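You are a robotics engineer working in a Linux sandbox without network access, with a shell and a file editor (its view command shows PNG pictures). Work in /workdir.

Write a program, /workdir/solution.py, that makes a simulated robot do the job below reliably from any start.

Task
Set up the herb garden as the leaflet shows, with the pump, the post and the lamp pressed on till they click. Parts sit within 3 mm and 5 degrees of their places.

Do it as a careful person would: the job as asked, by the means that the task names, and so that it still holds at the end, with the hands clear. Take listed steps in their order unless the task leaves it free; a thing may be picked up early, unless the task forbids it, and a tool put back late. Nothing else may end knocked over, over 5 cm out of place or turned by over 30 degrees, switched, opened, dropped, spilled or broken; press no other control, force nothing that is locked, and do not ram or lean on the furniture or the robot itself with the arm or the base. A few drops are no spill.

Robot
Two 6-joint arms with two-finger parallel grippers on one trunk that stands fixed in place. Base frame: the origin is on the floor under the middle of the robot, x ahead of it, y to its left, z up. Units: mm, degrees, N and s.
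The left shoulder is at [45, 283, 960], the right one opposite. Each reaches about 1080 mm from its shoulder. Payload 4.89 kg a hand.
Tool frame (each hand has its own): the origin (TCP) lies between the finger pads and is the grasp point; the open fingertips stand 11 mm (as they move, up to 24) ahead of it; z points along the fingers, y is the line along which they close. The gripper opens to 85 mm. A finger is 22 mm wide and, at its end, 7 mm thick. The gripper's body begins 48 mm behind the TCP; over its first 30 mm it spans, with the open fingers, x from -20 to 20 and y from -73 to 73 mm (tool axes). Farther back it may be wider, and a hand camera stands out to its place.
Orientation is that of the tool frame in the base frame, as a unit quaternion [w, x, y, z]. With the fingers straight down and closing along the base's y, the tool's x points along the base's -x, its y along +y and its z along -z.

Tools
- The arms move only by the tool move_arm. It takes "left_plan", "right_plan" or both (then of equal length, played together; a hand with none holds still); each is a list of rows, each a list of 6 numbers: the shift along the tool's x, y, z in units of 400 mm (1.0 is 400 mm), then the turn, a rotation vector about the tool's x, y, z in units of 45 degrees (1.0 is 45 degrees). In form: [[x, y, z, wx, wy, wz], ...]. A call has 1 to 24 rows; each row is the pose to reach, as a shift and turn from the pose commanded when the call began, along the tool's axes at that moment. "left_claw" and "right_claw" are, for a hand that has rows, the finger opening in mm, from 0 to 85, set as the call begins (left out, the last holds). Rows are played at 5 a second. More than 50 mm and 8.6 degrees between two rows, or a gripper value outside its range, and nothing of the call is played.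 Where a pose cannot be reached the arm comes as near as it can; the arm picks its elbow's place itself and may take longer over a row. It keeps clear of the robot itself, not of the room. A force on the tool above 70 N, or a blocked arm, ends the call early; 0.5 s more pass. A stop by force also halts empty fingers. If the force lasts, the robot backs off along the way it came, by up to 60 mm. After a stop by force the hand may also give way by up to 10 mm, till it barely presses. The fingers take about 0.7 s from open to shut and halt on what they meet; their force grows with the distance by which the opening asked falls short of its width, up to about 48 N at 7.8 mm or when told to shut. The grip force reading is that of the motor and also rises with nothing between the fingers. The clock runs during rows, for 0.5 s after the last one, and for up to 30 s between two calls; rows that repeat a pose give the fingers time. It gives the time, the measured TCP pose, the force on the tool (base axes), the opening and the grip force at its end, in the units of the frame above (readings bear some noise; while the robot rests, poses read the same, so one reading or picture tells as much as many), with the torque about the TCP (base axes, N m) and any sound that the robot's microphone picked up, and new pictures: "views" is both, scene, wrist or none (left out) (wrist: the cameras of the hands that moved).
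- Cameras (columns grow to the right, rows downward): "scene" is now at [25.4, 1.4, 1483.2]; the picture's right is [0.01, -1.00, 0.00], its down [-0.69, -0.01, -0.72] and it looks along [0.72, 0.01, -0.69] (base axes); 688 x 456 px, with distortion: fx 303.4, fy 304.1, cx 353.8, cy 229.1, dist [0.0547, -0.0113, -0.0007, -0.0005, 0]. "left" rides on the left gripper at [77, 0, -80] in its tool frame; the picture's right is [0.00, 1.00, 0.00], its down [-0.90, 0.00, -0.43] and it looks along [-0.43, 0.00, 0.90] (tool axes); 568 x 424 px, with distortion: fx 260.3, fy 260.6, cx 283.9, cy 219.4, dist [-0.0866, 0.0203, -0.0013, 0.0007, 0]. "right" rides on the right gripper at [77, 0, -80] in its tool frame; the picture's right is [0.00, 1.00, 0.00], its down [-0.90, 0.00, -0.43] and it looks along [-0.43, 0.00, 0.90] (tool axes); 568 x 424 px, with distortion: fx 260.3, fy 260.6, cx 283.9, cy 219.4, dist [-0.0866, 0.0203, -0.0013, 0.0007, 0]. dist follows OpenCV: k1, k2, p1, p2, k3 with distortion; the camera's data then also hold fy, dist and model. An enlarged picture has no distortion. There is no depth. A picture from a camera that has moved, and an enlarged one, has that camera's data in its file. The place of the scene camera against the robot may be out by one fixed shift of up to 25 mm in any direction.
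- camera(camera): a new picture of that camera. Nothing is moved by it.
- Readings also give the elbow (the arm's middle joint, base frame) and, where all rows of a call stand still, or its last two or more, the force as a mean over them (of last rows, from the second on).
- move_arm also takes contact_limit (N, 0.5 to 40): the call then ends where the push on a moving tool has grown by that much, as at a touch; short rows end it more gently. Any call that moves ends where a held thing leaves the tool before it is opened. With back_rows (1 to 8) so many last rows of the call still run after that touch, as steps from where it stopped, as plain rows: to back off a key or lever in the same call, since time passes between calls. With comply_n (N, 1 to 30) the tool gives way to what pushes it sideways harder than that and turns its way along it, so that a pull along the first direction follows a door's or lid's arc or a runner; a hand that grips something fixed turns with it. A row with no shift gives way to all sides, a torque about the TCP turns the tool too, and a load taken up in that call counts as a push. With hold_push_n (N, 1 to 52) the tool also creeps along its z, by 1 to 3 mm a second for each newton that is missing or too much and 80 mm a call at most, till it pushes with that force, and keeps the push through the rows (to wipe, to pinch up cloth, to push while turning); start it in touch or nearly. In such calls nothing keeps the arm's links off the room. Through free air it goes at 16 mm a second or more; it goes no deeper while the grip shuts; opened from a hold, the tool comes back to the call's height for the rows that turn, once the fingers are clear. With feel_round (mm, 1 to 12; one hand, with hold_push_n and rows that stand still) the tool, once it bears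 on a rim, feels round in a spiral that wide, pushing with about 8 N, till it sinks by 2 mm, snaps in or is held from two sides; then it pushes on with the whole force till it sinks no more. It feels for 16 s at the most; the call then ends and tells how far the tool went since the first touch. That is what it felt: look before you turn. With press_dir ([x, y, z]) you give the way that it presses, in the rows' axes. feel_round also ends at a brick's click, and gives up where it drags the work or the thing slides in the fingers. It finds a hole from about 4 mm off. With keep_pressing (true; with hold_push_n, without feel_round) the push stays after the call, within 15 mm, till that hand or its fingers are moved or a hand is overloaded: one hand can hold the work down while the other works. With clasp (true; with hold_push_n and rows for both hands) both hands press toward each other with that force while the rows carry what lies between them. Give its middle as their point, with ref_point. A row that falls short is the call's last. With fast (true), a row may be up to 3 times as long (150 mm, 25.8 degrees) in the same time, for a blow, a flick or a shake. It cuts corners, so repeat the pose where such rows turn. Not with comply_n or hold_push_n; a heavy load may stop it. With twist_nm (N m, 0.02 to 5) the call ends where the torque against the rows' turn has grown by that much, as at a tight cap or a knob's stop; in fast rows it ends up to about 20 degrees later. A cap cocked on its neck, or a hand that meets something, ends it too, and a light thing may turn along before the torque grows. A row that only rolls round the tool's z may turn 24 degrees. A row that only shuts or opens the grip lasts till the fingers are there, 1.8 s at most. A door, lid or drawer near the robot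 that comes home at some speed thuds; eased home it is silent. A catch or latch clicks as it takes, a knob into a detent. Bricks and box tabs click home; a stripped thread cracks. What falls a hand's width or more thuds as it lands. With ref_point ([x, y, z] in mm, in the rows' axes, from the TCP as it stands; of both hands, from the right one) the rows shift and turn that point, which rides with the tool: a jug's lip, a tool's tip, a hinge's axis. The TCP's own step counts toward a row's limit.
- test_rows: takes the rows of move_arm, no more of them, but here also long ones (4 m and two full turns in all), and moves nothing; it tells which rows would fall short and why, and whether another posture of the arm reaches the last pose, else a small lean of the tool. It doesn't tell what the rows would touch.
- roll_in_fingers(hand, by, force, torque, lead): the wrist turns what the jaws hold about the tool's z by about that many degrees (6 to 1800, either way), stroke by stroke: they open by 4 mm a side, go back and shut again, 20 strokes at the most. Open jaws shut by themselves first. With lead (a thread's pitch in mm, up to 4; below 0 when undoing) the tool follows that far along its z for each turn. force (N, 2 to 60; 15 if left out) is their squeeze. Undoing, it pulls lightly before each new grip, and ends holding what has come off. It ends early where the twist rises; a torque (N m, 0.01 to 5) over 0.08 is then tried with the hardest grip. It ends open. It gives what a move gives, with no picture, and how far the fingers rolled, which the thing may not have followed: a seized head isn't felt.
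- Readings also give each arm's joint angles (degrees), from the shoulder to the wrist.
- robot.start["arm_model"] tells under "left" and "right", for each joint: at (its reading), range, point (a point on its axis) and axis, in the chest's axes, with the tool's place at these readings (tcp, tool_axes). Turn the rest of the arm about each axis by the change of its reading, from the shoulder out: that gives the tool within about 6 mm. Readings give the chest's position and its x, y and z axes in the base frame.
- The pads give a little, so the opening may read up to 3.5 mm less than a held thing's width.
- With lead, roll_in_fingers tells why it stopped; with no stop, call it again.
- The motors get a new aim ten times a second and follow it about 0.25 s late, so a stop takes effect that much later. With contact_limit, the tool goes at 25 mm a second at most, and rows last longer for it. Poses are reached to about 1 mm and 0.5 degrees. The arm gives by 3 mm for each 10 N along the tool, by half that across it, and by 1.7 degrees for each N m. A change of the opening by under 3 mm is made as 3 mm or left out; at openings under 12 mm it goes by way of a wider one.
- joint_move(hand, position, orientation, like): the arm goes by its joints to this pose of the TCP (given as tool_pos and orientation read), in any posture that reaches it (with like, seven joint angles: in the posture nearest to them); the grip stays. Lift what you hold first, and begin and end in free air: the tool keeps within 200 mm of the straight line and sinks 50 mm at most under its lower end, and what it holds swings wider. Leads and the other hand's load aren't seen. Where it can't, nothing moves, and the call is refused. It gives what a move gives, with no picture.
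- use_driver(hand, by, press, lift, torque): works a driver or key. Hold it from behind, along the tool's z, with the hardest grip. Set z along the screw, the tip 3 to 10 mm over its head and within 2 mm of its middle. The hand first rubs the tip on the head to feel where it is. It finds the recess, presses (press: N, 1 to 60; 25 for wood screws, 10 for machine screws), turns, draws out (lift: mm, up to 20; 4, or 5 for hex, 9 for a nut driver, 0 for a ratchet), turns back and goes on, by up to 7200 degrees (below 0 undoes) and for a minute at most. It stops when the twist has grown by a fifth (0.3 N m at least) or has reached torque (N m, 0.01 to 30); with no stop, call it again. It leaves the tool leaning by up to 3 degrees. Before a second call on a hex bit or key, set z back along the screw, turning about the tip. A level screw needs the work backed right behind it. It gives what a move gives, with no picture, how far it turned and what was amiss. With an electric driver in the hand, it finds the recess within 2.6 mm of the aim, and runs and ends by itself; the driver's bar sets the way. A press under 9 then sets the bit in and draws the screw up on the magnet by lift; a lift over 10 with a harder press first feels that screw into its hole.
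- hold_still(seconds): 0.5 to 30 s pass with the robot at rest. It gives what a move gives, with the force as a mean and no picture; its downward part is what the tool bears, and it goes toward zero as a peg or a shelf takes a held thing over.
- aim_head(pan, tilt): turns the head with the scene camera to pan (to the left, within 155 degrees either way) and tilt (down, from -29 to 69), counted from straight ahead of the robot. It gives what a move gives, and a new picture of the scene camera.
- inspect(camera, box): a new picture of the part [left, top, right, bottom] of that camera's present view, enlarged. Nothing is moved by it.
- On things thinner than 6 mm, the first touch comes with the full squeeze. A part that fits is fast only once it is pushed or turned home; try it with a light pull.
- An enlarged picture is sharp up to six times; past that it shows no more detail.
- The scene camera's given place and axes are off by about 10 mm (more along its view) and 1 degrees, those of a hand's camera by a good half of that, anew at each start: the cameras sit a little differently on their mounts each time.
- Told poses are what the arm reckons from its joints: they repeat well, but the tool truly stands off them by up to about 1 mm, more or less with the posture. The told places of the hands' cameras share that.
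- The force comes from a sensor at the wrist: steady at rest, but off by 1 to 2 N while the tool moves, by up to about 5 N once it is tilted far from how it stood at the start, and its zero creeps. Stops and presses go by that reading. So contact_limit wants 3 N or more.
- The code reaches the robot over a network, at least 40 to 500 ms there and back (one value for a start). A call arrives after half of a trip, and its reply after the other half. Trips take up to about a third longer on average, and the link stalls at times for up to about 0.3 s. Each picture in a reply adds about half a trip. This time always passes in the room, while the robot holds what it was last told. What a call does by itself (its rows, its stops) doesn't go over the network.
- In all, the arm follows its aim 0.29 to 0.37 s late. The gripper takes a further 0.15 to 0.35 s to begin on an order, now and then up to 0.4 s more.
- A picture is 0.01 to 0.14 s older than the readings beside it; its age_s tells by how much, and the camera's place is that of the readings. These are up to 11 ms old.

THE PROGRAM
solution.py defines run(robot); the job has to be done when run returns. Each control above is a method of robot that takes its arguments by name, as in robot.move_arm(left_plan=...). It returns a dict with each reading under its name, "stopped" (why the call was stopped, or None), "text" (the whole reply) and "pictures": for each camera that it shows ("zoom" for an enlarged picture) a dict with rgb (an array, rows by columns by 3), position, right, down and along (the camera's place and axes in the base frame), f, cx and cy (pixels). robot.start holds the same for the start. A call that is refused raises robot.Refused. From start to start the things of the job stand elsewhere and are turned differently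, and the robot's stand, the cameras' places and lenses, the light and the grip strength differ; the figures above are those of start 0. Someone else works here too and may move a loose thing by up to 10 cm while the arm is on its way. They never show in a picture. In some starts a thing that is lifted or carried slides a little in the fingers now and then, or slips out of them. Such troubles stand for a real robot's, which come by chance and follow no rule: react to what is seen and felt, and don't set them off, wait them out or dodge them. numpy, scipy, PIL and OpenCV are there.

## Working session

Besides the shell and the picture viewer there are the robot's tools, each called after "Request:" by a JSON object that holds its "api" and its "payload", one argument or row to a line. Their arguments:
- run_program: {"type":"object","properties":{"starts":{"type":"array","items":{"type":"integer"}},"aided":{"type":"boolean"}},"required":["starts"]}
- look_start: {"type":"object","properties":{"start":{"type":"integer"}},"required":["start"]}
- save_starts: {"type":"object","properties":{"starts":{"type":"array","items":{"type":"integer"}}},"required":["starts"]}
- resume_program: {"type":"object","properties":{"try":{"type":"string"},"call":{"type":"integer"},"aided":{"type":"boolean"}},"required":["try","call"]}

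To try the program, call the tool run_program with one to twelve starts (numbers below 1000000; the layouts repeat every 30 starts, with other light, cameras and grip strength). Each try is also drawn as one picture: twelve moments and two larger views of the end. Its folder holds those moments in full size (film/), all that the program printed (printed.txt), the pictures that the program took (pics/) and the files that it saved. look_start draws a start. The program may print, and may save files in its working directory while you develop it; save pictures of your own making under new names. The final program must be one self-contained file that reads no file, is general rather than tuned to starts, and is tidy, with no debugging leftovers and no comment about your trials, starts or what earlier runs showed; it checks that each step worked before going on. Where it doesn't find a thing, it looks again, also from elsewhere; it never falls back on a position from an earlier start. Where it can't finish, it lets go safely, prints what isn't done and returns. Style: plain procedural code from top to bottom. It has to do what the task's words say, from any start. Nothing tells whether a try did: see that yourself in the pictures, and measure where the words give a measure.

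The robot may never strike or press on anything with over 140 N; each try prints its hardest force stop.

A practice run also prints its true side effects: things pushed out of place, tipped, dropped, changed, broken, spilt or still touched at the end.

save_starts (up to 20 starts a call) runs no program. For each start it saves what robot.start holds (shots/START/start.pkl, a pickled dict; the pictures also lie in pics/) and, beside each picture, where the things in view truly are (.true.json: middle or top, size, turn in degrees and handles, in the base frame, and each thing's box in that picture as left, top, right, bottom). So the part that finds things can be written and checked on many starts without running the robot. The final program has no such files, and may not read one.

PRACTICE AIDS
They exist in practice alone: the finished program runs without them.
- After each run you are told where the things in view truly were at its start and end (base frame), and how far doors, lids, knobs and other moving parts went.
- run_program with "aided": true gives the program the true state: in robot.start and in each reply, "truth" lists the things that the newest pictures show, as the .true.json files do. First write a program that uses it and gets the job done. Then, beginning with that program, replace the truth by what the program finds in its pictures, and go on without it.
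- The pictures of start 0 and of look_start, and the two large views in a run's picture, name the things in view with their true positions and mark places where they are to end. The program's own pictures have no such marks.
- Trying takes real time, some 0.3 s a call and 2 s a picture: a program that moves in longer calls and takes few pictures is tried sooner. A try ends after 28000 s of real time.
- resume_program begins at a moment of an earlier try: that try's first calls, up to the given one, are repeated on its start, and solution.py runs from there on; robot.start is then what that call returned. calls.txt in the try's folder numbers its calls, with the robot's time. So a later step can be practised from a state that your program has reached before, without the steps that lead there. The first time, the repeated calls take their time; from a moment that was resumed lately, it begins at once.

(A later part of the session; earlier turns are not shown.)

View /workdir/v/a.png

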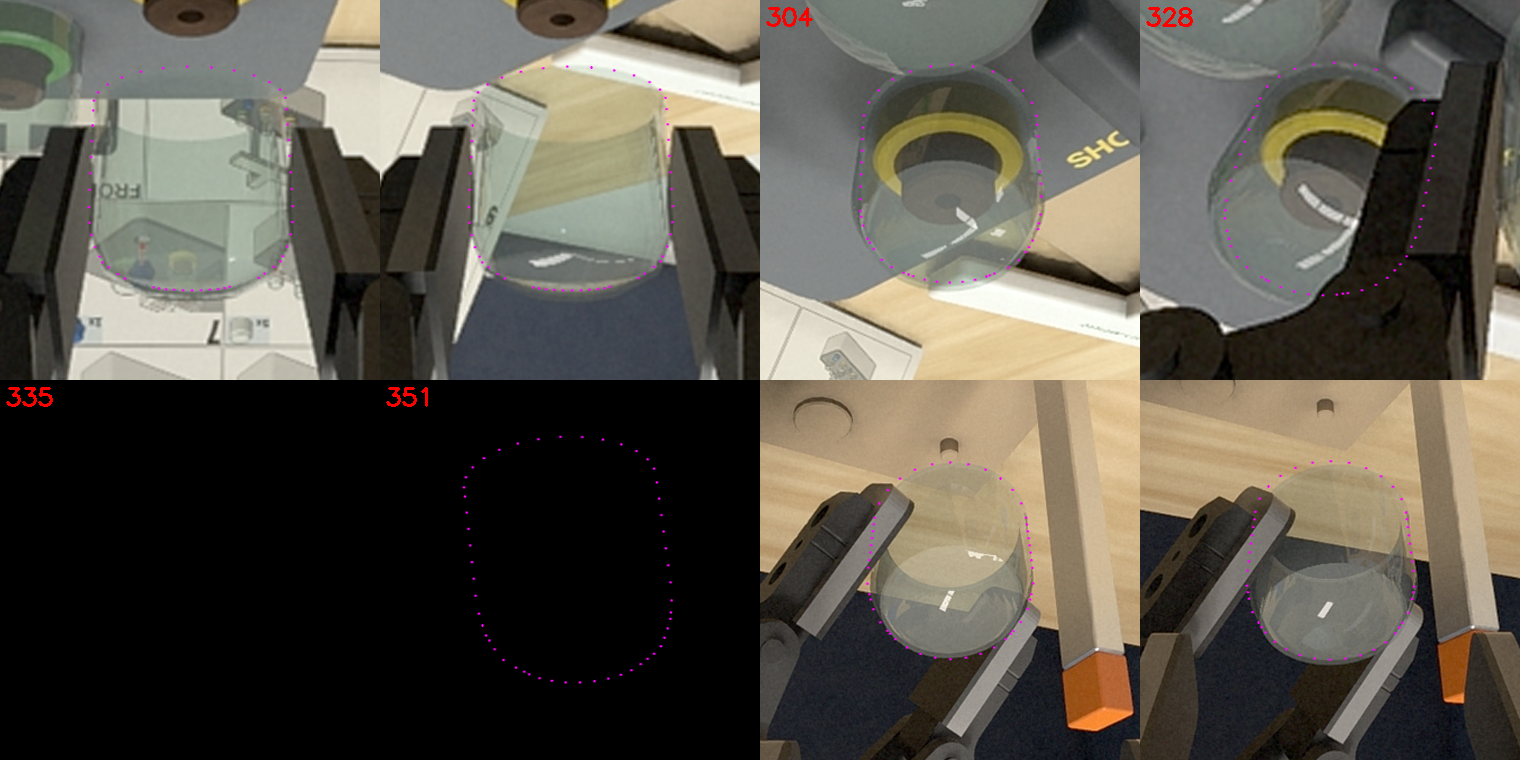

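```bash
cd /workdir && wc src/*.py && cat src/a_base.py src/b_camera.py
```

```text
  293  1729 12393 src/a_base.py
  121   764  6232 src/b_camera.py
  101   788  5620 src/c_fit.py
  174  1318  8809 src/d_things.py
  207  1658 11868 src/e_find.py
  126  1057  6906 src/f_hold.py
  233  1514 11216 src/g_see.py
  252  1685 12340 src/h_do.py
  206  1226  9831 src/i_run.py
 1713 11739 85215 total
"""Set up the herb garden in the leaflet's order: pump, deck, baskets, plugs, domes, cap, post, lamp.

Lengths are in mm and angles in degrees. A pose is a 4 x 4 matrix in the base frame.
"""
import cv2
import numpy as np
from numpy.linalg import inv, norm
from scipy import ndimage
from scipy.spatial.transform import Rotation

SIDE = {'left': 1, 'right': -1}
OTHER = {'left': 'right', 'right': 'left'}
UP = np.array([0., 0., 1.])
TABLE = 730.

NOW = {}        # the robot and its latest readings
MOUNT = {}      # hand -> pose of its camera in its tool frame
WOOD = {}       # hand -> the table's colour in its camera
THINGS = []     # what stands on the table: kind, pose, and whether it is fitted to the garden
HELD = {}       # hand -> what it holds: kind, pose in the tool frame, and the least opening while it is there


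# ---------------------------------------------------------------- geometry

def pose(point, axes=np.eye(3)):
    T = np.eye(4)
    T[:3, :3], T[:3, 3] = axes, point
    return T


def shift(x, y, z):
    return pose((x, y, z))


def turn(axis, angle):
    return pose(0, Rotation.from_euler(axis, angle, degrees=True).as_matrix())


def flat(point, yaw):
    return pose(point) @ turn('z', yaw)


def apply(T, points):
    return np.asarray(points, float) @ T[:3, :3].T + T[:3, 3]


def unit(v):
    return v / (norm(v, axis=-1, keepdims=True) + 1e-12)


def angle_between(a, b):
    return np.degrees(np.arccos(np.clip((unit(a) * unit(b)).sum(-1), -1, 1)))


def yaw_of(T):
    return np.degrees(np.arctan2(T[1, 0], T[0, 0]))


def difference(A, B):
    """Distance and angle between two poses."""
    return norm(A[:3, 3] - B[:3, 3]), np.degrees(Rotation.from_matrix(A[:3, :3].T @ B[:3, :3]).magnitude())


def grid(*axes):
    return np.stack(np.meshgrid(*axes, indexing='ij'), -1).reshape(-1, len(axes)).astype(float)


def pointing_down(yaw, lean=0):
    """Tool orientation with the fingers down; with yaw 0 a positive lean points them ahead."""
    return turn('z', yaw) @ turn('y', 180 - lean)


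def solid(T, centre, half, radius=0):
    """An obstacle: a box in the frame T, grown by radius in x and y."""
    return inv(T @ pose(centre)), np.array(half, float), radius


def gaps(points, solids):
    """Distance from each point to the nearest solid."""
    best = np.full(points.shape[:-1], 500.)
    for T, half, radius in solids:
        x, y, z = np.moveaxis(np.abs(apply(T, points)) - half, -1, 0)
        side = np.hypot(np.maximum(x, 0), np.maximum(y, 0)) + np.minimum(np.maximum(x, y), 0) - radius
        best = np.minimum(best, np.hypot(np.maximum(side, 0), np.maximum(z, 0)) + np.minimum(np.maximum(side, z), 0))
    return best


CLUTTER = solid(np.eye(4), (0, 0, TABLE), (3000, 3000, 85))     # the layer in which loose parts may stand


# ---------------------------------------------------------------- arm and gripper model

def fingertip(opening):
    """How far the fingertips stand ahead of the TCP."""
    return np.sqrt(57.5 ** 2 - (opening / 2 - 5.5) ** 2) - 33


def gripper_balls(opening):
    tip, y = fingertip(opening), opening / 2
    finger = [(x, y + dy, tip - 2, 2) for x in (-8.5, -3, 3, 8.5) for dy in (2, 5)]
    finger += [(x, y + 3.5, tip - dz, 3.5) for x in (-7.5, 7.5) for dz in (9, 17, 27)]
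    finger += [(x, y + 9.5, tip - dz, 4) for x in (-4, 4) for dz in (16, 25, 34)]
    finger += [(x, y + 14, tip - 50, 13) for x in (-5, 5)] + [(0, y / 2 + 38, tip - 70, 19), (0, 40, -72, 25)]
    balls = np.array(finger)
    body = [(0, 0, -72, 28), (0, 0, -105, 44), (0, 0, -145, 46), (80, 0, -92, 34), (55, 0, -115, 25), (-48, 0, -92, 28)]
    return np.vstack([balls, balls * [1, -1, 1, 1], body])


def arm_model(hand, points, fingers):
    """For TCP points and finger directions: wrist axis, how far the arm could stretch yet, and link centres."""
    side = SIDE[hand]
    base = np.array([60., 420. * side, 960.])
    wrist = points - 242 * fingers
    d = wrist - base
    swing = np.arctan2(d[:, 1], d[:, 0]) + side * np.arcsin(np.minimum(134 / norm(d[:, :2], axis=1), 1))
    ahead = np.c_[np.cos(swing), np.sin(swing), 0 * swing]
    across = np.cross(UP, ahead)
    axis = unit(np.cross(fingers, across))
    cuff = wrist - 100 * axis + side * 134 * across
    length = norm(cuff - base, axis=1)
    rise = np.arctan2(cuff[:, 2] - base[2], ((cuff - base) * ahead).sum(1))
    rise += np.arccos(np.clip((425 ** 2 + length ** 2 - 392 ** 2) / (850 * length), -1, 1))
    elbow = base + 425 * (np.cos(rise)[:, None] * ahead + np.sin(rise)[:, None] * UP)
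    links = [wrist + 50 * fingers, wrist, wrist - 50 * axis, wrist - 100 * axis, cuff - side * 67 * across]
    links += [cuff + k * (elbow - cuff) for k in (0, .15, .3, .5, .75, 1)]
    spare = np.minimum(805 - length, length - 250)
    spare = np.minimum(spare, 500 * (.88 - np.abs((fingers * across).sum(1))))
    return axis, spare, np.stack(links, 1)


def wrist_spin(hand, poses):
    axis = arm_model(hand, poses[:, :3, 3], poses[:, :3, 2])[0]
    return np.degrees(np.arctan2(-(axis * poses[:, :3, 1]).sum(1), -(axis * poses[:, :3, 0]).sum(1)))


def spun(hand, points, fingers, spins):
    """Tool poses from TCP points, finger directions and angles of the last joint."""
    back = -arm_model(hand, points, fingers)[0]
    angle = np.radians(spins)[:, None]
    x = np.cos(angle) * back - np.sin(angle) * np.cross(fingers, back)
    poses = np.tile(np.eye(4), (len(points), 1, 1))
    poses[:, :3] = np.stack([x, np.cross(fingers, x), fingers, points], 2)
    return poses


def reachable(hand, poses, reserve=0, spin_limit=168):
    spare = arm_model(hand, poses[:, :3, 3], poses[:, :3, 2])[1]
    return (spare >= reserve) & (np.abs(wrist_spin(hand, poses)) <= spin_limit)


def clearance(hand, poses, balls, solids):
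    """Least distance of the balls (tool frame) and of the arm from the solids, for each tool pose."""
    points = np.einsum('nij,kj->nki', poses[:, :3, :3], balls[:, :3]) + poses[:, None, :3, 3]
    links = arm_model(hand, poses[:, :3, 3], poses[:, :3, 2])[2]
    radii = np.r_[balls[:, 3], np.full(links.shape[1], 60)]
    return (gaps(np.concatenate([points, links], 1), solids) - radii).min(1)


# ---------------------------------------------------------------- motion

def act(control, **arguments):
    reply = getattr(NOW['robot'], control)(**arguments)
    NOW.update(reply)
    if reply.get('heard'):
        NOW['sounds'].append(str(reply['heard']))
    return reply


def tool(hand):
    w, x, y, z = NOW[hand + '_orientation']
    return pose(NOW[hand + '_tool_pos'], Rotation.from_quat([x, y, z, w]).as_matrix())


def opening(hand):
    return float(np.clip(NOW[hand + '_opening'], 0, 85))


def check_grip(hand, stopped=None):
    if hand in HELD and (opening(hand) < HELD[hand]['least'] or 'left the tool' in str(stopped)):
        raise RuntimeError('the %s has slipped out of the %s hand' % (HELD.pop(hand)['kind'], hand))


def play(hand, poses, grip=None, **options):
    """Move through closely spaced poses. Returns why it stopped early, or None."""
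    if grip is not None:
        options[hand + '_claw'] = float(np.clip(grip, 0, 85))
    for k in range(0, len(poses), 24):
        steps = inv(tool(hand)) @ np.array(poses[k:k + 24])
        rows = np.c_[steps[:, :3, 3] / 400, Rotation.from_matrix(steps[:, :3, :3]).as_rotvec(degrees=True) / 45]
        stopped = act('move_arm', **{hand + '_plan': rows.tolist()}, **options)['stopped']
        check_grip(hand, stopped)
        if stopped:
            return stopped
    return None


def slide(hand, goal, step=25, **options):
    """Move in a straight line."""
    start = tool(hand)
    distance, angle = difference(start, goal)
    count = int(max(distance / step, angle / 6)) + 1
    spin = Rotation.from_matrix(start[:3, :3].T @ goal[:3, :3]).as_rotvec()
    poses = [pose(start[:3, 3] + k * (goal - start)[:3, 3], start[:3, :3] @ Rotation.from_rotvec(k * spin).as_matrix())
             for k in np.arange(1, count + 1) / count]
    return play(hand, poses + [goal], **options)


def set_grip(hand, width):
    return act('move_arm', **{hand + '_plan': [[0] * 6] * 3, hand + '_claw': float(np.clip(width, 0, 85))})


def path_through(hand, stops):
    """Rows between stops (point, finger direction, wrist spin), so that the wrist never passes its end."""
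    poses = []
    for first, second in zip(stops, stops[1:]):
        if np.abs(first - second).max() < 1e-6:
            continue
        fine = first + np.linspace(0, 1, 41)[:, None] * (second - first)
        T = spun(hand, fine[:, :3], unit(fine[:, 3:6]), fine[:, 6])
        turns = np.degrees(Rotation.from_matrix(np.swapaxes(T[:-1, :3, :3], 1, 2) @ T[1:, :3, :3]).magnitude())
        effort = np.r_[0, np.cumsum(np.maximum(norm(np.diff(fine[:, :3], axis=0), axis=1) / 38, turns / 7.5))]
        share = np.interp(np.linspace(0, effort[-1], int(effort[-1]) + 2)[1:], effort, np.linspace(0, 1, 41))
        rows = first + np.r_[share, 1][:, None] * (second - first)
        poses.extend(spun(hand, rows[:, :3], unit(rows[:, 3:6]), rows[:, 6]))
    return np.array(poses)


def withdrawn(hand, stop, height, pull):
    """A stop raised to height and drawn toward the shoulder, by pull or as far as reach demands."""
    inward = unit(np.array([60, 420 * SIDE[hand], stop[2]]) - stop[:3])
    points = stop[:3] + max(height - stop[2], 0) * UP + np.arange(pull, 500, 10)[:, None] * inward
    spare = arm_model(hand, points, np.tile(stop[3:6], (len(points), 1)))[1]
    return np.r_[points[np.argmax(spare >= 0)], stop[3:]]


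def detours(hand, first, last):
    """Lists of stops between two stops, the low and short ones first."""
    yield [first, last]
    level = max(first[2], last[2])
    sideways = np.r_[unit(np.cross(UP, last[:3] - first[:3])), 0, 0, 0, 0]
    ways = [(0, 0), (0, 90), (0, -90), (120, 0), (250, 0)]
    for rise, pull, swerve in sorted([(rise, *way) for rise in (0, 30, 60, 90, 130, 180, 240, 320) for way in ways],
                                     key=lambda way: way[0] + .8 * way[1] + .6 * abs(way[2])):
        up, down = (withdrawn(hand, stop, level + rise, pull) for stop in (first, last))
        yield [first, up] + [up + k * (down - up) + swerve * sideways for k in (.25, .75) if swerve] + [down, last]
    for steps in np.random.default_rng(0).uniform((-120, -120, 20), (120, 120, 220), (150, 2, 3)):
        yield [first] + [stop + np.r_[step, 0, 0, 0, 0] for stop, step in zip((first, last), steps)] + [last]


def route(hand, goal, width):
    """A clear path to goal; with a load it keeps over the table."""
    ends = np.array([tool(hand), goal])
    first, last = np.c_[ends[:, :3, 3], ends[:, :3, 2], wrist_spin(hand, ends)]
    balls = np.vstack([gripper_balls(width), gripper_balls(opening(hand)), load_balls(hand)])
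    hazards = [(solids, clearance(hand, ends, balls, solids)) for solids in (surroundings(hand), [CLUTTER])]
    best, best_path = -np.inf, None
    for stops in detours(hand, first, last):
        path = path_through(hand, stops)
        away = path[:, None, :3, 3] - ends[:, :3, 3]
        growth = .2 * np.abs(away[..., 2]) + .4 * norm(away[..., :2], axis=2)
        margin = min((clearance(hand, path, balls, solids) - (room + growth).min(1).clip(max=25)).min() for solids, room in hazards)
        margin -= 100 * (~reachable(hand, path, -6, 175)).any()
        margin -= 4 * (hand in HELD and path[:, 0, 3].min() < min(*ends[:, 0, 3], where('corner')[0, 3] + 110) - 5)
        if margin > best:
            best, best_path = margin, path
        if best > -2:
            break
    if best < -23:
        raise RuntimeError('the %s hand finds no clear way' % hand)
    return best_path


def travel(hand, goal, grip=None):
    """Go to a pose through free air."""
    for _ in range(3):
        distance, angle = difference(tool(hand), goal)
        if distance < 12 and angle < 3:
            if distance > 1.5 or angle > .6 or grip is not None:
                slide(hand, goal, grip=grip)
            return
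        if play(hand, route(hand, goal, opening(hand) if grip is None else grip), grip):
            raise RuntimeError('the %s hand was stopped on its way' % hand)
        grip = None
    raise RuntimeError('the %s hand does not get to where it should be' % hand)


def rest_of(hand):
    return shift(490, 340 * SIDE[hand], 1090) @ pointing_down(0)


def park(hand):
    travel(hand, rest_of(hand))


# ---------------------------------------------------------------- cameras and edge fitting

DRAWN_MOUNT = shift(77, 0, -80) @ turn('y', -25.5) @ turn('z', 90)
FREE, FIXED = 50, .001
LEVELLED = (FREE, FREE, 1, .1, .1, FREE)


def camera(picture):
    return picture['tool'] @ MOUNT[picture['hand']]


def project(picture, points):
    d = apply(inv(camera(picture)), points)
    return (d[..., :2] / np.maximum(d[..., 2:], 1) * picture['f'] + picture['centre']).astype('f4')


def sample(image, pixels):
    """Image values at any array of pixel positions; NaN outside the image."""
    rows = pixels.reshape(-1, 2)
    padded = np.resize(rows, (len(rows) // 1024 + 1, 1024, 2)).astype('f4')
    values = cv2.remap(image, padded, None, cv2.INTER_LINEAR, borderValue=(np.nan,) * 4)
    return values.reshape((-1,) + image.shape[2:])[:len(rows)].reshape(pixels.shape[:-1] + image.shape[2:])


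def pixels_of(rgb):
    """The parts of a picture that depend on its pixels."""
    return {'rgb': rgb, 'soft': cv2.GaussianBlur(np.sqrt(rgb + 4), (0, 0), .8), 'maps': {}}


def prepared(hand, shot):
    return dict(pixels_of(shot['rgb'].astype('f4')), hand=hand, tool=tool(hand), f=shot['f'], centre=np.array([shot['cx'], shot['cy']]))


def coarser(picture, target, pixels):
    """The picture reduced so that a millimetre at the target spans no more than some pixels."""
    k = min(pixels * norm(camera(picture)[:3, 3] - target) / picture['f'], 1)
    rgb = cv2.resize(picture['rgb'], None, fx=k, fy=k, interpolation=cv2.INTER_AREA)
    return dict(picture, **pixels_of(rgb), f=picture['f'] * k, centre=(picture['centre'] + .5) * k - .5)


def blanked(picture, bodies):
    """The picture without the pixels that some convex bodies (arrays of points) cover."""
    cover = np.zeros(picture['rgb'].shape[:2], 'u1')
    for points in bodies:
        points = points[apply(inv(camera(picture)), points)[:, 2] > 10]
        if len(points) > 2:
            cv2.fillConvexPoly(cover, cv2.convexHull(project(picture, points).astype('i4')), 1)
    blank = np.where(cv2.dilate(cover, np.ones((5, 5))) > 0, np.nan, 1).astype('f4')[..., None]
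    return dict(picture, rgb=picture['rgb'] * blank, soft=picture['soft'] * blank, maps={})


def finger_bodies(T, width):
    tip, y = fingertip(width), width / 2
    corners = np.array([(11, y, tip - 3), (7, y, tip - 1), (11, y + 7, tip - 3), (11, y, tip - 38), (8, y + 14, tip - 21),
                        (14, y + 20, tip - 45), (18, y + 24, tip - 60), (14, y, tip - 60)])
    return [apply(T, np.vstack([corners * (1, side, 1), corners * (-1, side, 1)])) for side in (1, -1)]


def without(picture, things):
    return blanked(picture, [body for thing in things for body in bodies_of(thing['kind'], thing['pose'])])


def unhidden(picture, thing):
    """The picture without whatever stands between the camera and a round part."""
    points = bodies_of(thing['kind'], thing['pose'])[0][::4]
    rays = points[:, None] + unit(camera(picture)[:3, 3] - points)[:, None] * np.arange(2, 220, 2.5)[:, None]
    hiding = [body for other in THINGS if other is not thing and other['kind'] != 'corner'
              for box, body in zip(solids_of(other['kind'], other['pose']), bodies_of(other['kind'], other['pose']))
              if body[:, 2].max() > middle_of(thing['kind'], thing['pose'])[2] and gaps(rays, [box]).min() < 0]
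    return blanked(picture, hiding)


def without_load(picture):
    load = HELD.get(picture['hand'])
    return blanked(picture, bodies_of(load['kind'], picture['tool'] @ load['pose'])) if load else picture


def snap(hand, target, span, fingers=False):
    """An enlarged picture from a hand's camera that covers span mm around the target."""
    lens = NOW['robot'].start['pictures'][hand]
    size = np.array(lens['rgb'].shape[1::-1], float)
    d = apply(inv(tool(hand) @ MOUNT[hand]), target)
    half = size / 2 * np.clip(span / d[2] * lens['f'] / size[0], 1 / 6, 1)
    middle = np.clip(d[:2] / d[2] * lens['f'] + [lens['cx'], lens['cy']], half, size - half)
    box = [int(round(v)) for v in np.r_[middle - half, middle + half]]
    picture = prepared(hand, act('inspect', camera=hand, box=box)['pictures']['zoom'])
    return picture if fingers else blanked(picture, finger_bodies(tool(hand), opening(hand)))


def aimed(target, distance, orientation):
    """The tool pose from which the camera sees the target clear of the fingers."""
    seen = apply(DRAWN_MOUNT @ turn('x', 12), (0, 0, distance))
    return pose(target) @ orientation @ pose(-seen)


def look(hand, target, distance, span, count, earlier=()):
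    """Pictures of a target from reachable, unobstructed viewpoints that differ from each other and earlier ones."""
    leans = [np.eye(4)] + [turn('z', a) @ turn('y', b) @ turn('z', -a) for a in range(0, 360, 45) for b in (14, 28, 42)]
    poses = np.array([aimed(target, distance * k, lean @ pointing_down(yaw))
                      for k in (1, 1.3) for lean in leans for yaw in range(0, 360, 30)])
    poses = poses[reachable(hand, poses, 5, 150)]
    solids = surroundings(hand)
    poses = poses[clearance(hand, poses, np.vstack([gripper_balls(85), load_balls(hand)]), solids + [CLUTTER]) > 15]
    if not len(poses):
        raise RuntimeError('the %s camera cannot get a view' % hand)
    eyes = (poses @ DRAWN_MOUNT)[:, :3, 3]
    sight = gaps(target + unit(eyes - target)[:, None] * np.arange(60, 200, 15)[:, None], solids).min(1)
    merit = np.minimum(sight, 25) - .05 * norm(eyes - target, axis=1) - np.maximum(angle_between(eyes - target, UP) - 28, 0)
    pictures = []
    for _ in range(count):
        novelty = np.full(len(poses), 55.)
        for other in list(earlier) + pictures:
            apart = angle_between(eyes - target, camera(other)[:3, 3] - target)
            novelty = np.minimum(novelty, apart + .2 * angle_between(poses[:, :3, 0], other['tool'][:3, 0]))
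        spins = wrist_spin(hand, np.vstack([poses, [tool(hand)]]))
        effort = .03 * np.abs(spins[:-1] - spins[-1]) + .01 * norm(poses[:, :3, 3] - tool(hand)[:3, 3], axis=1)
        travel(hand, poses[np.argmax(merit + novelty - effort)], None if hand in HELD else 85)
        pictures.append(without_load(snap(hand, target, span)))
    return pictures
```

```bash
cd /workdir && cat src/c_fit.py src/d_things.py
```

```text
# ---------------------------------------------------------------- outlines: rows of (point, tangent) in a thing's frame

def line(start, end, step=5):
    start, end = np.array(start, float), np.array(end, float)
    count = max(2, int(norm(end - start) / step))
    return np.c_[start + (np.arange(count)[:, None] + .5) / count * (end - start), np.tile(unit(end - start), (count, 1))]


def ring(centre, radius, count=20):
    angle = (np.arange(count) + .5) * 2 * np.pi / count
    outward = np.c_[np.cos(angle), np.sin(angle), 0 * angle]
    return np.c_[centre + radius * outward, np.cross(UP, outward)]


def frame(centre, a, b, radius=0, step=5):
    """A level rectangle with half sides a and b and rounded corners."""
    rows = [line((radius - a, s * b, 0), (a - radius, s * b, 0), step) for s in (1, -1)]
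    rows += [line((s * a, radius - b, 0), (s * a, b - radius, 0), step) for s in (1, -1)]
    if radius:
        corners = ring(0, radius, 16)
        corners[:, :2] += np.sign(corners[:, :2]) * [a - radius, b - radius]
        rows.append(corners)
    return np.vstack(rows) + np.r_[centre, 0, 0, 0]


FINGER = np.vstack([line(a, b, 1.5) for a, b in [
    ((-10.4, 42.8, -25.7), (-10.4, 42.8, -1.7)), ((7.6, 42.35, 9.3), (-2.4, 42.35, 9.3)), ((11.6, 44, 6.8), (11.6, 48, 6.8)),
    ((11.6, 49.2, 4.3), (11.6, 49.2, -1.7)), ((7.6, 56.15, -13.7), (7.6, 56.15, -24.7)),
    ((-10.4, 43.3, -27.2), (-10.4, 44.7, -27.2))]])
FINGERS = np.vstack([FINGER, FINGER * [1, -1, 1, 1, -1, 1]])


def nearest_edges(picture, T, rows, reach):
    """For each outline row: its normal in the picture, the pixels along it to a clear edge, and that edge's weight."""
    pixels = project(picture, apply(T, rows[:, :3]))
    along = unit(project(picture, apply(T, rows[:, :3] + rows[:, 3:] / 2)) - pixels)
    facing = norm(np.cross(rows[:, 3:], unit(apply(inv(T), camera(picture)[:3, 3]) - rows[:, :3])), axis=1)
    normals = along[:, ::-1] * [1, -1]
    steps = np.arange(-np.ceil(reach) - 1, np.ceil(reach) + 1.1, .5)
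    spots = pixels[:, None] + steps[:, None] * normals[:, None]
    profile = sum(sample(picture['soft'], spots + k * along[:, None]) for k in (-1.5, 0, 1.5)) / 3
    slope = norm(profile[:, 2:] - profile[:, :-2], axis=2)
    seen = facing * np.isfinite(slope[:, slope.shape[1] // 2])
    slope = np.nan_to_num(slope, nan=99)
    before, middle, after = slope[:, :-2], slope[:, 1:-1], slope[:, 2:]
    merit = np.sqrt(middle) * (middle > before) * (middle >= after) * (middle < 99) * np.exp(-.5 * (steps[2:-2] / reach) ** 2)
    best = np.arange(len(rows)), merit.argmax(1)
    offsets = steps[2:-2][best[1]] + .25 * (before - after)[best] / np.minimum((before - 2 * middle + after)[best], -1e-6)
    return normals, offsets, seen * (merit[best] > 0) * np.clip((middle[best] - .08) / .3, 0, 1), seen


def edge_equations(picture, T, rows, reach):
    """Weighted linear equations for a small shift and turn of a thing in its own frame."""
    normals, offsets, weights, _ = nearest_edges(picture, T, rows, reach)
    relative = inv(camera(picture)) @ T
    d = apply(relative, rows[:, :3])
    pull = picture['f'] / d[:, 2:] * np.c_[normals, -(normals * d[:, :2]).sum(1) / d[:, 2]] @ relative[:3, :3]
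    return np.c_[pull, np.radians(np.cross(rows[:, :3], pull))], offsets, weights


def refine(pictures, T, outline, slack, reaches=(6, 4, 3, 2, 1.5)):
    """Fit a pose to the edges in the pictures; slack is how far it may move along and about its own axes."""
    prior, moved = 1 / np.square(slack), np.zeros(6)
    for reach in reaches:
        parts = [edge_equations(p, T, outline(apply(inv(T), camera(p)[:3, 3])), reach) for p in pictures]
        matrix, offsets, weights = (np.concatenate(column) for column in zip(*parts))
        step = np.zeros(6)
        for scale in reach * np.array([1, .6, .4, .3, .3]):
            weighted = matrix.T * weights / (1 + ((offsets - matrix @ step) / scale) ** 2) / 4
            step = np.linalg.solve(weighted @ matrix + np.diag(prior), weighted @ offsets - prior * moved)
        moved += step
        T = T @ pose(step[:3], Rotation.from_rotvec(step[3:], degrees=True).as_matrix())
    return T


def support(pictures, T, outline):
    """The share of an outline that lies on clear edges."""
    hits, total = 0, 1e-9
    for p in pictures:
        _, offsets, weights, seen = nearest_edges(p, T, outline(apply(inv(T), camera(p)[:3, 3])), 1.5)
        hits, total = hits + (weights * np.exp(-.5 * offsets ** 2)).sum(), total + seen.sum()
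    return hits / max(total, 20)


def match_fingers(picture):
    """Find where the camera sits on its mount from the look of the open fingers."""
    hand = picture['hand']
    MOUNT[hand] = DRAWN_MOUNT
    view = apply(inv(DRAWN_MOUNT), FINGERS[:, :3])
    inner = apply(inv(DRAWN_MOUNT), np.where(FINGERS[:, 1:2] > 0, 1, -1) * [0, 47, 0] + [2, 0, -10])
    inward = np.cross(view, FINGERS[:, 3:] @ DRAWN_MOUNT[:3, :3])
    inward = unit(inward * (inward * (inner - view)).sum(1, keepdims=True))
    moves = grid(np.arange(-18, 18.1), np.arange(-18, 18.1), np.arange(-18, 18.1, 3))
    light = np.minimum(picture['soft'].mean(2), 9)
    outside, inside = (sample(light, project(picture, apply(camera(picture), view + k * inward - moves[:, None])))
                       for k in (-1.2, 1.2))
    MOUNT[hand] = DRAWN_MOUNT @ pose(moves[np.argmax(np.nan_to_num(outside - inside).mean(1))])
    seen = refine([picture], picture['tool'], lambda eye: FINGERS, [FREE] * 3 + [2] * 3, (6, 4, 3, 2, 2))
    MOUNT[hand] = inv(seen) @ camera(picture)
    return support([picture], picture['tool'], lambda eye: FINGERS)

# ---------------------------------------------------------------- the things
# Tank, deck and lamp share their axes when assembled: x along the tank, y toward the socket.
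# Their origins lie in the middle of the rim, of the plate's top and of the lamp bar's top.
# A round part and the post have their origin in the middle of the foot.

LEVEL = {'tank': 824.2, 'deck': 754.5, 'rack': 748.2, 'card': 735.}
SOCKET = np.array([0., 80., 0.])
HOLDER = shift(0, 90, -13)      # the post in the rack
HOLES = [(-85, 24), (0, 24), (85, 24), (-42.5, -26), (42.5, -26)]
FILL_HOLE = (103, -30)
PLACE = {'pump': (-100.3, -27.4, -81.8), 'deck': (0, 0, 4.5), 'post': (0, 80, -34.2), 'lamp': (0, 0, 180.3)}    # in the tank
SUNK = {'green': 48, 'yellow': 48, 'plug': 44, 'dome': 0, 'cap': 12}                                  # below the deck's top
BASKET = [(9.7, 0), (13.5, 48), (17, 48), (17, 57.5)]
PROFILE = {'green': BASKET, 'yellow': BASKET,
           'plug': [(6.3, 0), (7.75, 1.8), (10.3, 44), (10.3, 64)],
           'dome': [(20, 0), (19.6, 23), (18.6, 27.5), (16.7, 31), (13, 33.5), (8, 35)],
           'cap': [(7.4, 0), (9.4, 3), (9.8, 12), (15, 12), (15, 14), (12.5, 14.5), (12.5, 27.5)],
           'pump': [(17, 0), (17, 39.5), (14, 41), (14, 66), (12, 68)]}
MARKS = {'green': [(12, 58)], 'yellow': [(12, 58)], 'plug': [], 'dome': [(18.6, 0)], 'cap': [], 'pump': [(17, 27), (12, 68)]}
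BLOCKS = {'lamp': [((0, 0, -6), (119.5, 24.5, 5.5)), ((0, 58, -8), (15.6, 33.5, 6.5)), ((0, 80, -24.2), (16, 12, 9.7))],
          'post': [((0, 0, 190), (10, 6, 10)), ((0, 0, 105), (10, 6, 75)), ((0, 0, 16.5), (10, 6, 13.5))]}
SOCKET_TOP = np.vstack([frame(SOCKET, 10.2, 6.2, 0, 2), line((-18, 93, 0), (18, 93, 0), 3)]
                       + [line((x, 68, 0), (x, 93, 0), 3) for x in (-18, 18)])
FLAT = {'tank': np.vstack([frame((0, 0, 0), 135, 65, 15), frame((0, 0, 0), 132, 62, 12), SOCKET_TOP]),
        'socket': SOCKET_TOP, 'seat': ring(PLACE['pump'], 20, 56),
        'deck': np.vstack([frame((0, 0, 0), 135, 65, 15, 8), ring(FILL_HOLE + (0,), 10.2)] + [ring(h + (0,), 13.75) for h in HOLES]),
        'rack': np.vstack([frame((0, 0, 0), 140, 125, 0, 8), ring((-108, 90, 0), 10.3, 12)]
                          + [ring((x, y, 0), r, 8) for x in range(-108, 109, 54) for y, r in ((-95, 12), (-40, 9))]),
        'card': frame((0, 0, 0), 145, 145, 0, 8)}
# Boxes (centre, half sides, corner radius) that the hands keep clear of.
BULK = {'tank': [((0, y, -47), (135, 1.5, 47)) for y in (-63.5, 63.5)] + [((x, 0, -47), (1.5, 65, 47)) for x in (-133.5, 133.5)]
        + [((0, 79, -47), (18, 14, 47)), ((0, 0, -90), (135, 65, 4))],
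        'deck': [((0, 0, -6), (120, 50, 6), 15), ((0, -26, 8.7), (6, 19, 8.7))],
        'rack': [((0, 0, -9), (140, 125, 9)), ((0, 90, 11), (17, 13, 11)), ((100, 90, 5), (0, 0, 5), 6)],
        'card': [((0, 0, -2), (145, 145, 2))],
        'leaflet': [((148, 0, -30), (152, 214, 34))],
        'corner': [((0, -1020, 0), (3000, 1000, 3000))], **BLOCKS}
# Tops on which a small part may come to rest: half sides and height.
TOPS = {'rack': (140, 125, 0), 'card': (145, 145, 0), 'tank': (132, 62, -88), 'deck': (135, 65, 0)}


def size_of(kind):
    """Largest radius and height of a round part."""
    return np.max(PROFILE[kind], 0)


def middle_of(kind, T):
    """The point by which a thing is looked at."""
    return apply(T, (0, 0, size_of(kind)[1] / 2 if kind in PROFILE else 170 * (kind == 'post')))


def sight_lines(rows, eye):
    return rows[:, None, :3] + unit(eye - rows[:, :3])[:, None] * np.r_[1, 2:70:2.][:, None]


def round_outline(kind, eye):
    """The edges of a round part that show from an eye in its own frame."""
    radii, heights = np.transpose(PROFILE[kind])
    corners = np.vstack([(0, 0), PROFILE[kind], (0, heights[-1])])
    normals = unit(np.diff(corners, axis=0))[:, ::-1] * [1, -1]
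    across = ring(0, 1, 28)[:, :3] @ eye
    facing = normals[:, :1] * (across - corners[:-1, :1]) + normals[:, 1:] * (eye[2] - corners[:-1, 1:]) > 0
    rows = [ring((0, 0, z), r, 28) for r, z in MARKS[kind]]
    for k, (r, z) in enumerate(PROFILE[kind]):
        sharp = normals[k, 0] * normals[k + 1, 1] - normals[k, 1] * normals[k + 1, 0] > .9
        rows.append(ring((0, 0, z), r, 28)[(facing[k] != facing[k + 1]) | (sharp & facing[k])])
        cosine = (r - normals[k + 1, 1] * (eye[2] - z) / max(normals[k + 1, 0], 1e-6)) / (norm(eye[:2]) + 1e-6)
        if abs(cosine) < 1 and k + 1 < len(radii) and heights[k + 1] > z + 2:
            for angle in np.arctan2(eye[1], eye[0]) + np.arccos(cosine) * np.array([1, -1]):
                ends = [(a * np.cos(angle), a * np.sin(angle), b) for a, b in corners[k + 1:k + 3]]
                rows.append(line(*ends, 3))
    rows = np.vstack(rows)
    rays = sight_lines(rows, eye)
    return rows[(norm(rays[..., :2], axis=2) > np.interp(rays[..., 2], heights, radii, 0, 0) - .3).all(1)]


def block_outline(kind, eye):
    """The edges of a thing made of boxes that show from an eye in its own frame."""
    rows = []
    for centre, half in BLOCKS[kind]:
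        for axis in range(3):
            for signs in grid((-1, 1), (-1, 1)):
                rows.append(line(*(centre + np.insert(signs, axis, end) * half for end in (-1, 1)), min(half[axis] / 4, 4)))
    rows = np.vstack(rows)
    solids = [solid(np.eye(4), *block) for block in BLOCKS[kind]]
    return rows[gaps(sight_lines(rows, eye), solids).min(1) > -.1]


def flat_outline(kind, eye):
    """The edges of a top; for the tank also the pump's seat, for the deck also the plate's lower edges."""
    rows = FLAT[kind]
    if kind in ('tank', 'seat'):
        seat = FLAT['seat']
        at_rim = seat[:, :3] + (eye - seat[:, :3]) * (seat[:, 2:3] / (seat[:, 2:3] - eye[2]))
        seat = seat[(np.abs(at_rim[:, :2]) < (130, 60)).all(1)]
        return seat if kind == 'seat' else np.vstack([rows, seat])
    if kind == 'deck':
        border = frame((0, 0, -4), 135, 65, 15, 8)
        outward = border[:, :2] - np.clip(border[:, :2], (-120, -50), (120, 50))
        return np.vstack([rows, border[(unit(outward) * (eye - border[:, :3])[:, :2]).sum(1) > .2 * eye[2]]])
    return rows


def outline_of(kind):
    shape = flat_outline if kind in FLAT else round_outline if kind in PROFILE else block_outline
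    return lambda eye: shape(kind, eye)


def moved(outline, T):
    """An outline as it appears in a frame in which the thing has the pose T."""
    def rows_from(eye):
        rows = outline(apply(inv(T), eye))
        return np.c_[apply(T, rows[:, :3]), rows[:, 3:] @ T[:3, :3].T]
    return rows_from


def bodies_of(kind, T):
    """Convex bodies, as arrays of points, that cover a thing."""
    if kind in PROFILE:
        return [apply(T, np.vstack([ring((0, 0, z), r, 16)[:, :3] for r, z in PROFILE[kind]]))]
    return [apply(T, box[0] + grid(*[(-1, 1)] * 3) * np.add(box[1], [*box[2:] * 2, 0, 0, 0][:3])) for box in BULK[kind]]


def solids_of(kind, T):
    if kind in PROFILE:
        radius, height = size_of(kind)
        return [solid(T, (0, 0, height / 2), (0, 0, height / 2), radius)]
    return [solid(T, *box) for box in BULK[kind]]


def balls_of(kind, T):
    """Balls (x, y, z, radius) that fill out a thing."""
    if kind in PROFILE:
        radius, height = size_of(kind)
        points = np.vstack([ring((0, 0, z), radius - 4, 8)[:, :3] for z in np.linspace(4, height - 4, 4)])
    else:
        reaches = [np.maximum(np.add(box[1], [*box[2:] * 2, 0, 0, 0][:3]) - 4, 0) for box in BULK[kind]]
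        points = np.vstack([box[0] + grid(*[np.linspace(-r, r, int(r / 22 + 1.9)) for r in reach])
                            for box, reach in zip(BULK[kind], reaches)])
    return np.c_[apply(T, points), np.full(len(points), 4)]


def load_balls(hand):
    return balls_of(HELD[hand]['kind'], HELD[hand]['pose']) if hand in HELD else np.empty((0, 4))


def known(*kinds, fitted=None):
    return [thing for thing in THINGS if (thing['kind'] in kinds or not kinds) and fitted in (None, thing['fitted'])]


def where(kind):
    return known(kind)[0]['pose']


def forget(things):
    THINGS[:] = [thing for thing in THINGS if not any(thing is other for other in things)]


def note(kind, T, fitted=False):
    THINGS.append({'kind': kind, 'pose': T, 'fitted': fitted})
    return THINGS[-1]


def obstacles(but=()):
    """What the hands have to keep clear of, but for some things; the table comes first."""
    solids = [solid(np.eye(4), (0, 0, TABLE - 50), (3000, 3000, 50 if known('rack') else 260))]
    return solids + [box for thing in THINGS if not any(thing is other for other in but)
                     for box in solids_of(thing['kind'], thing['pose'])]


def surroundings(hand):
    """The obstacles and the other hand."""
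    return obstacles() + [solid(tool(OTHER[hand]), (20, 0, -125), (50, 30, 135), 45)]
```

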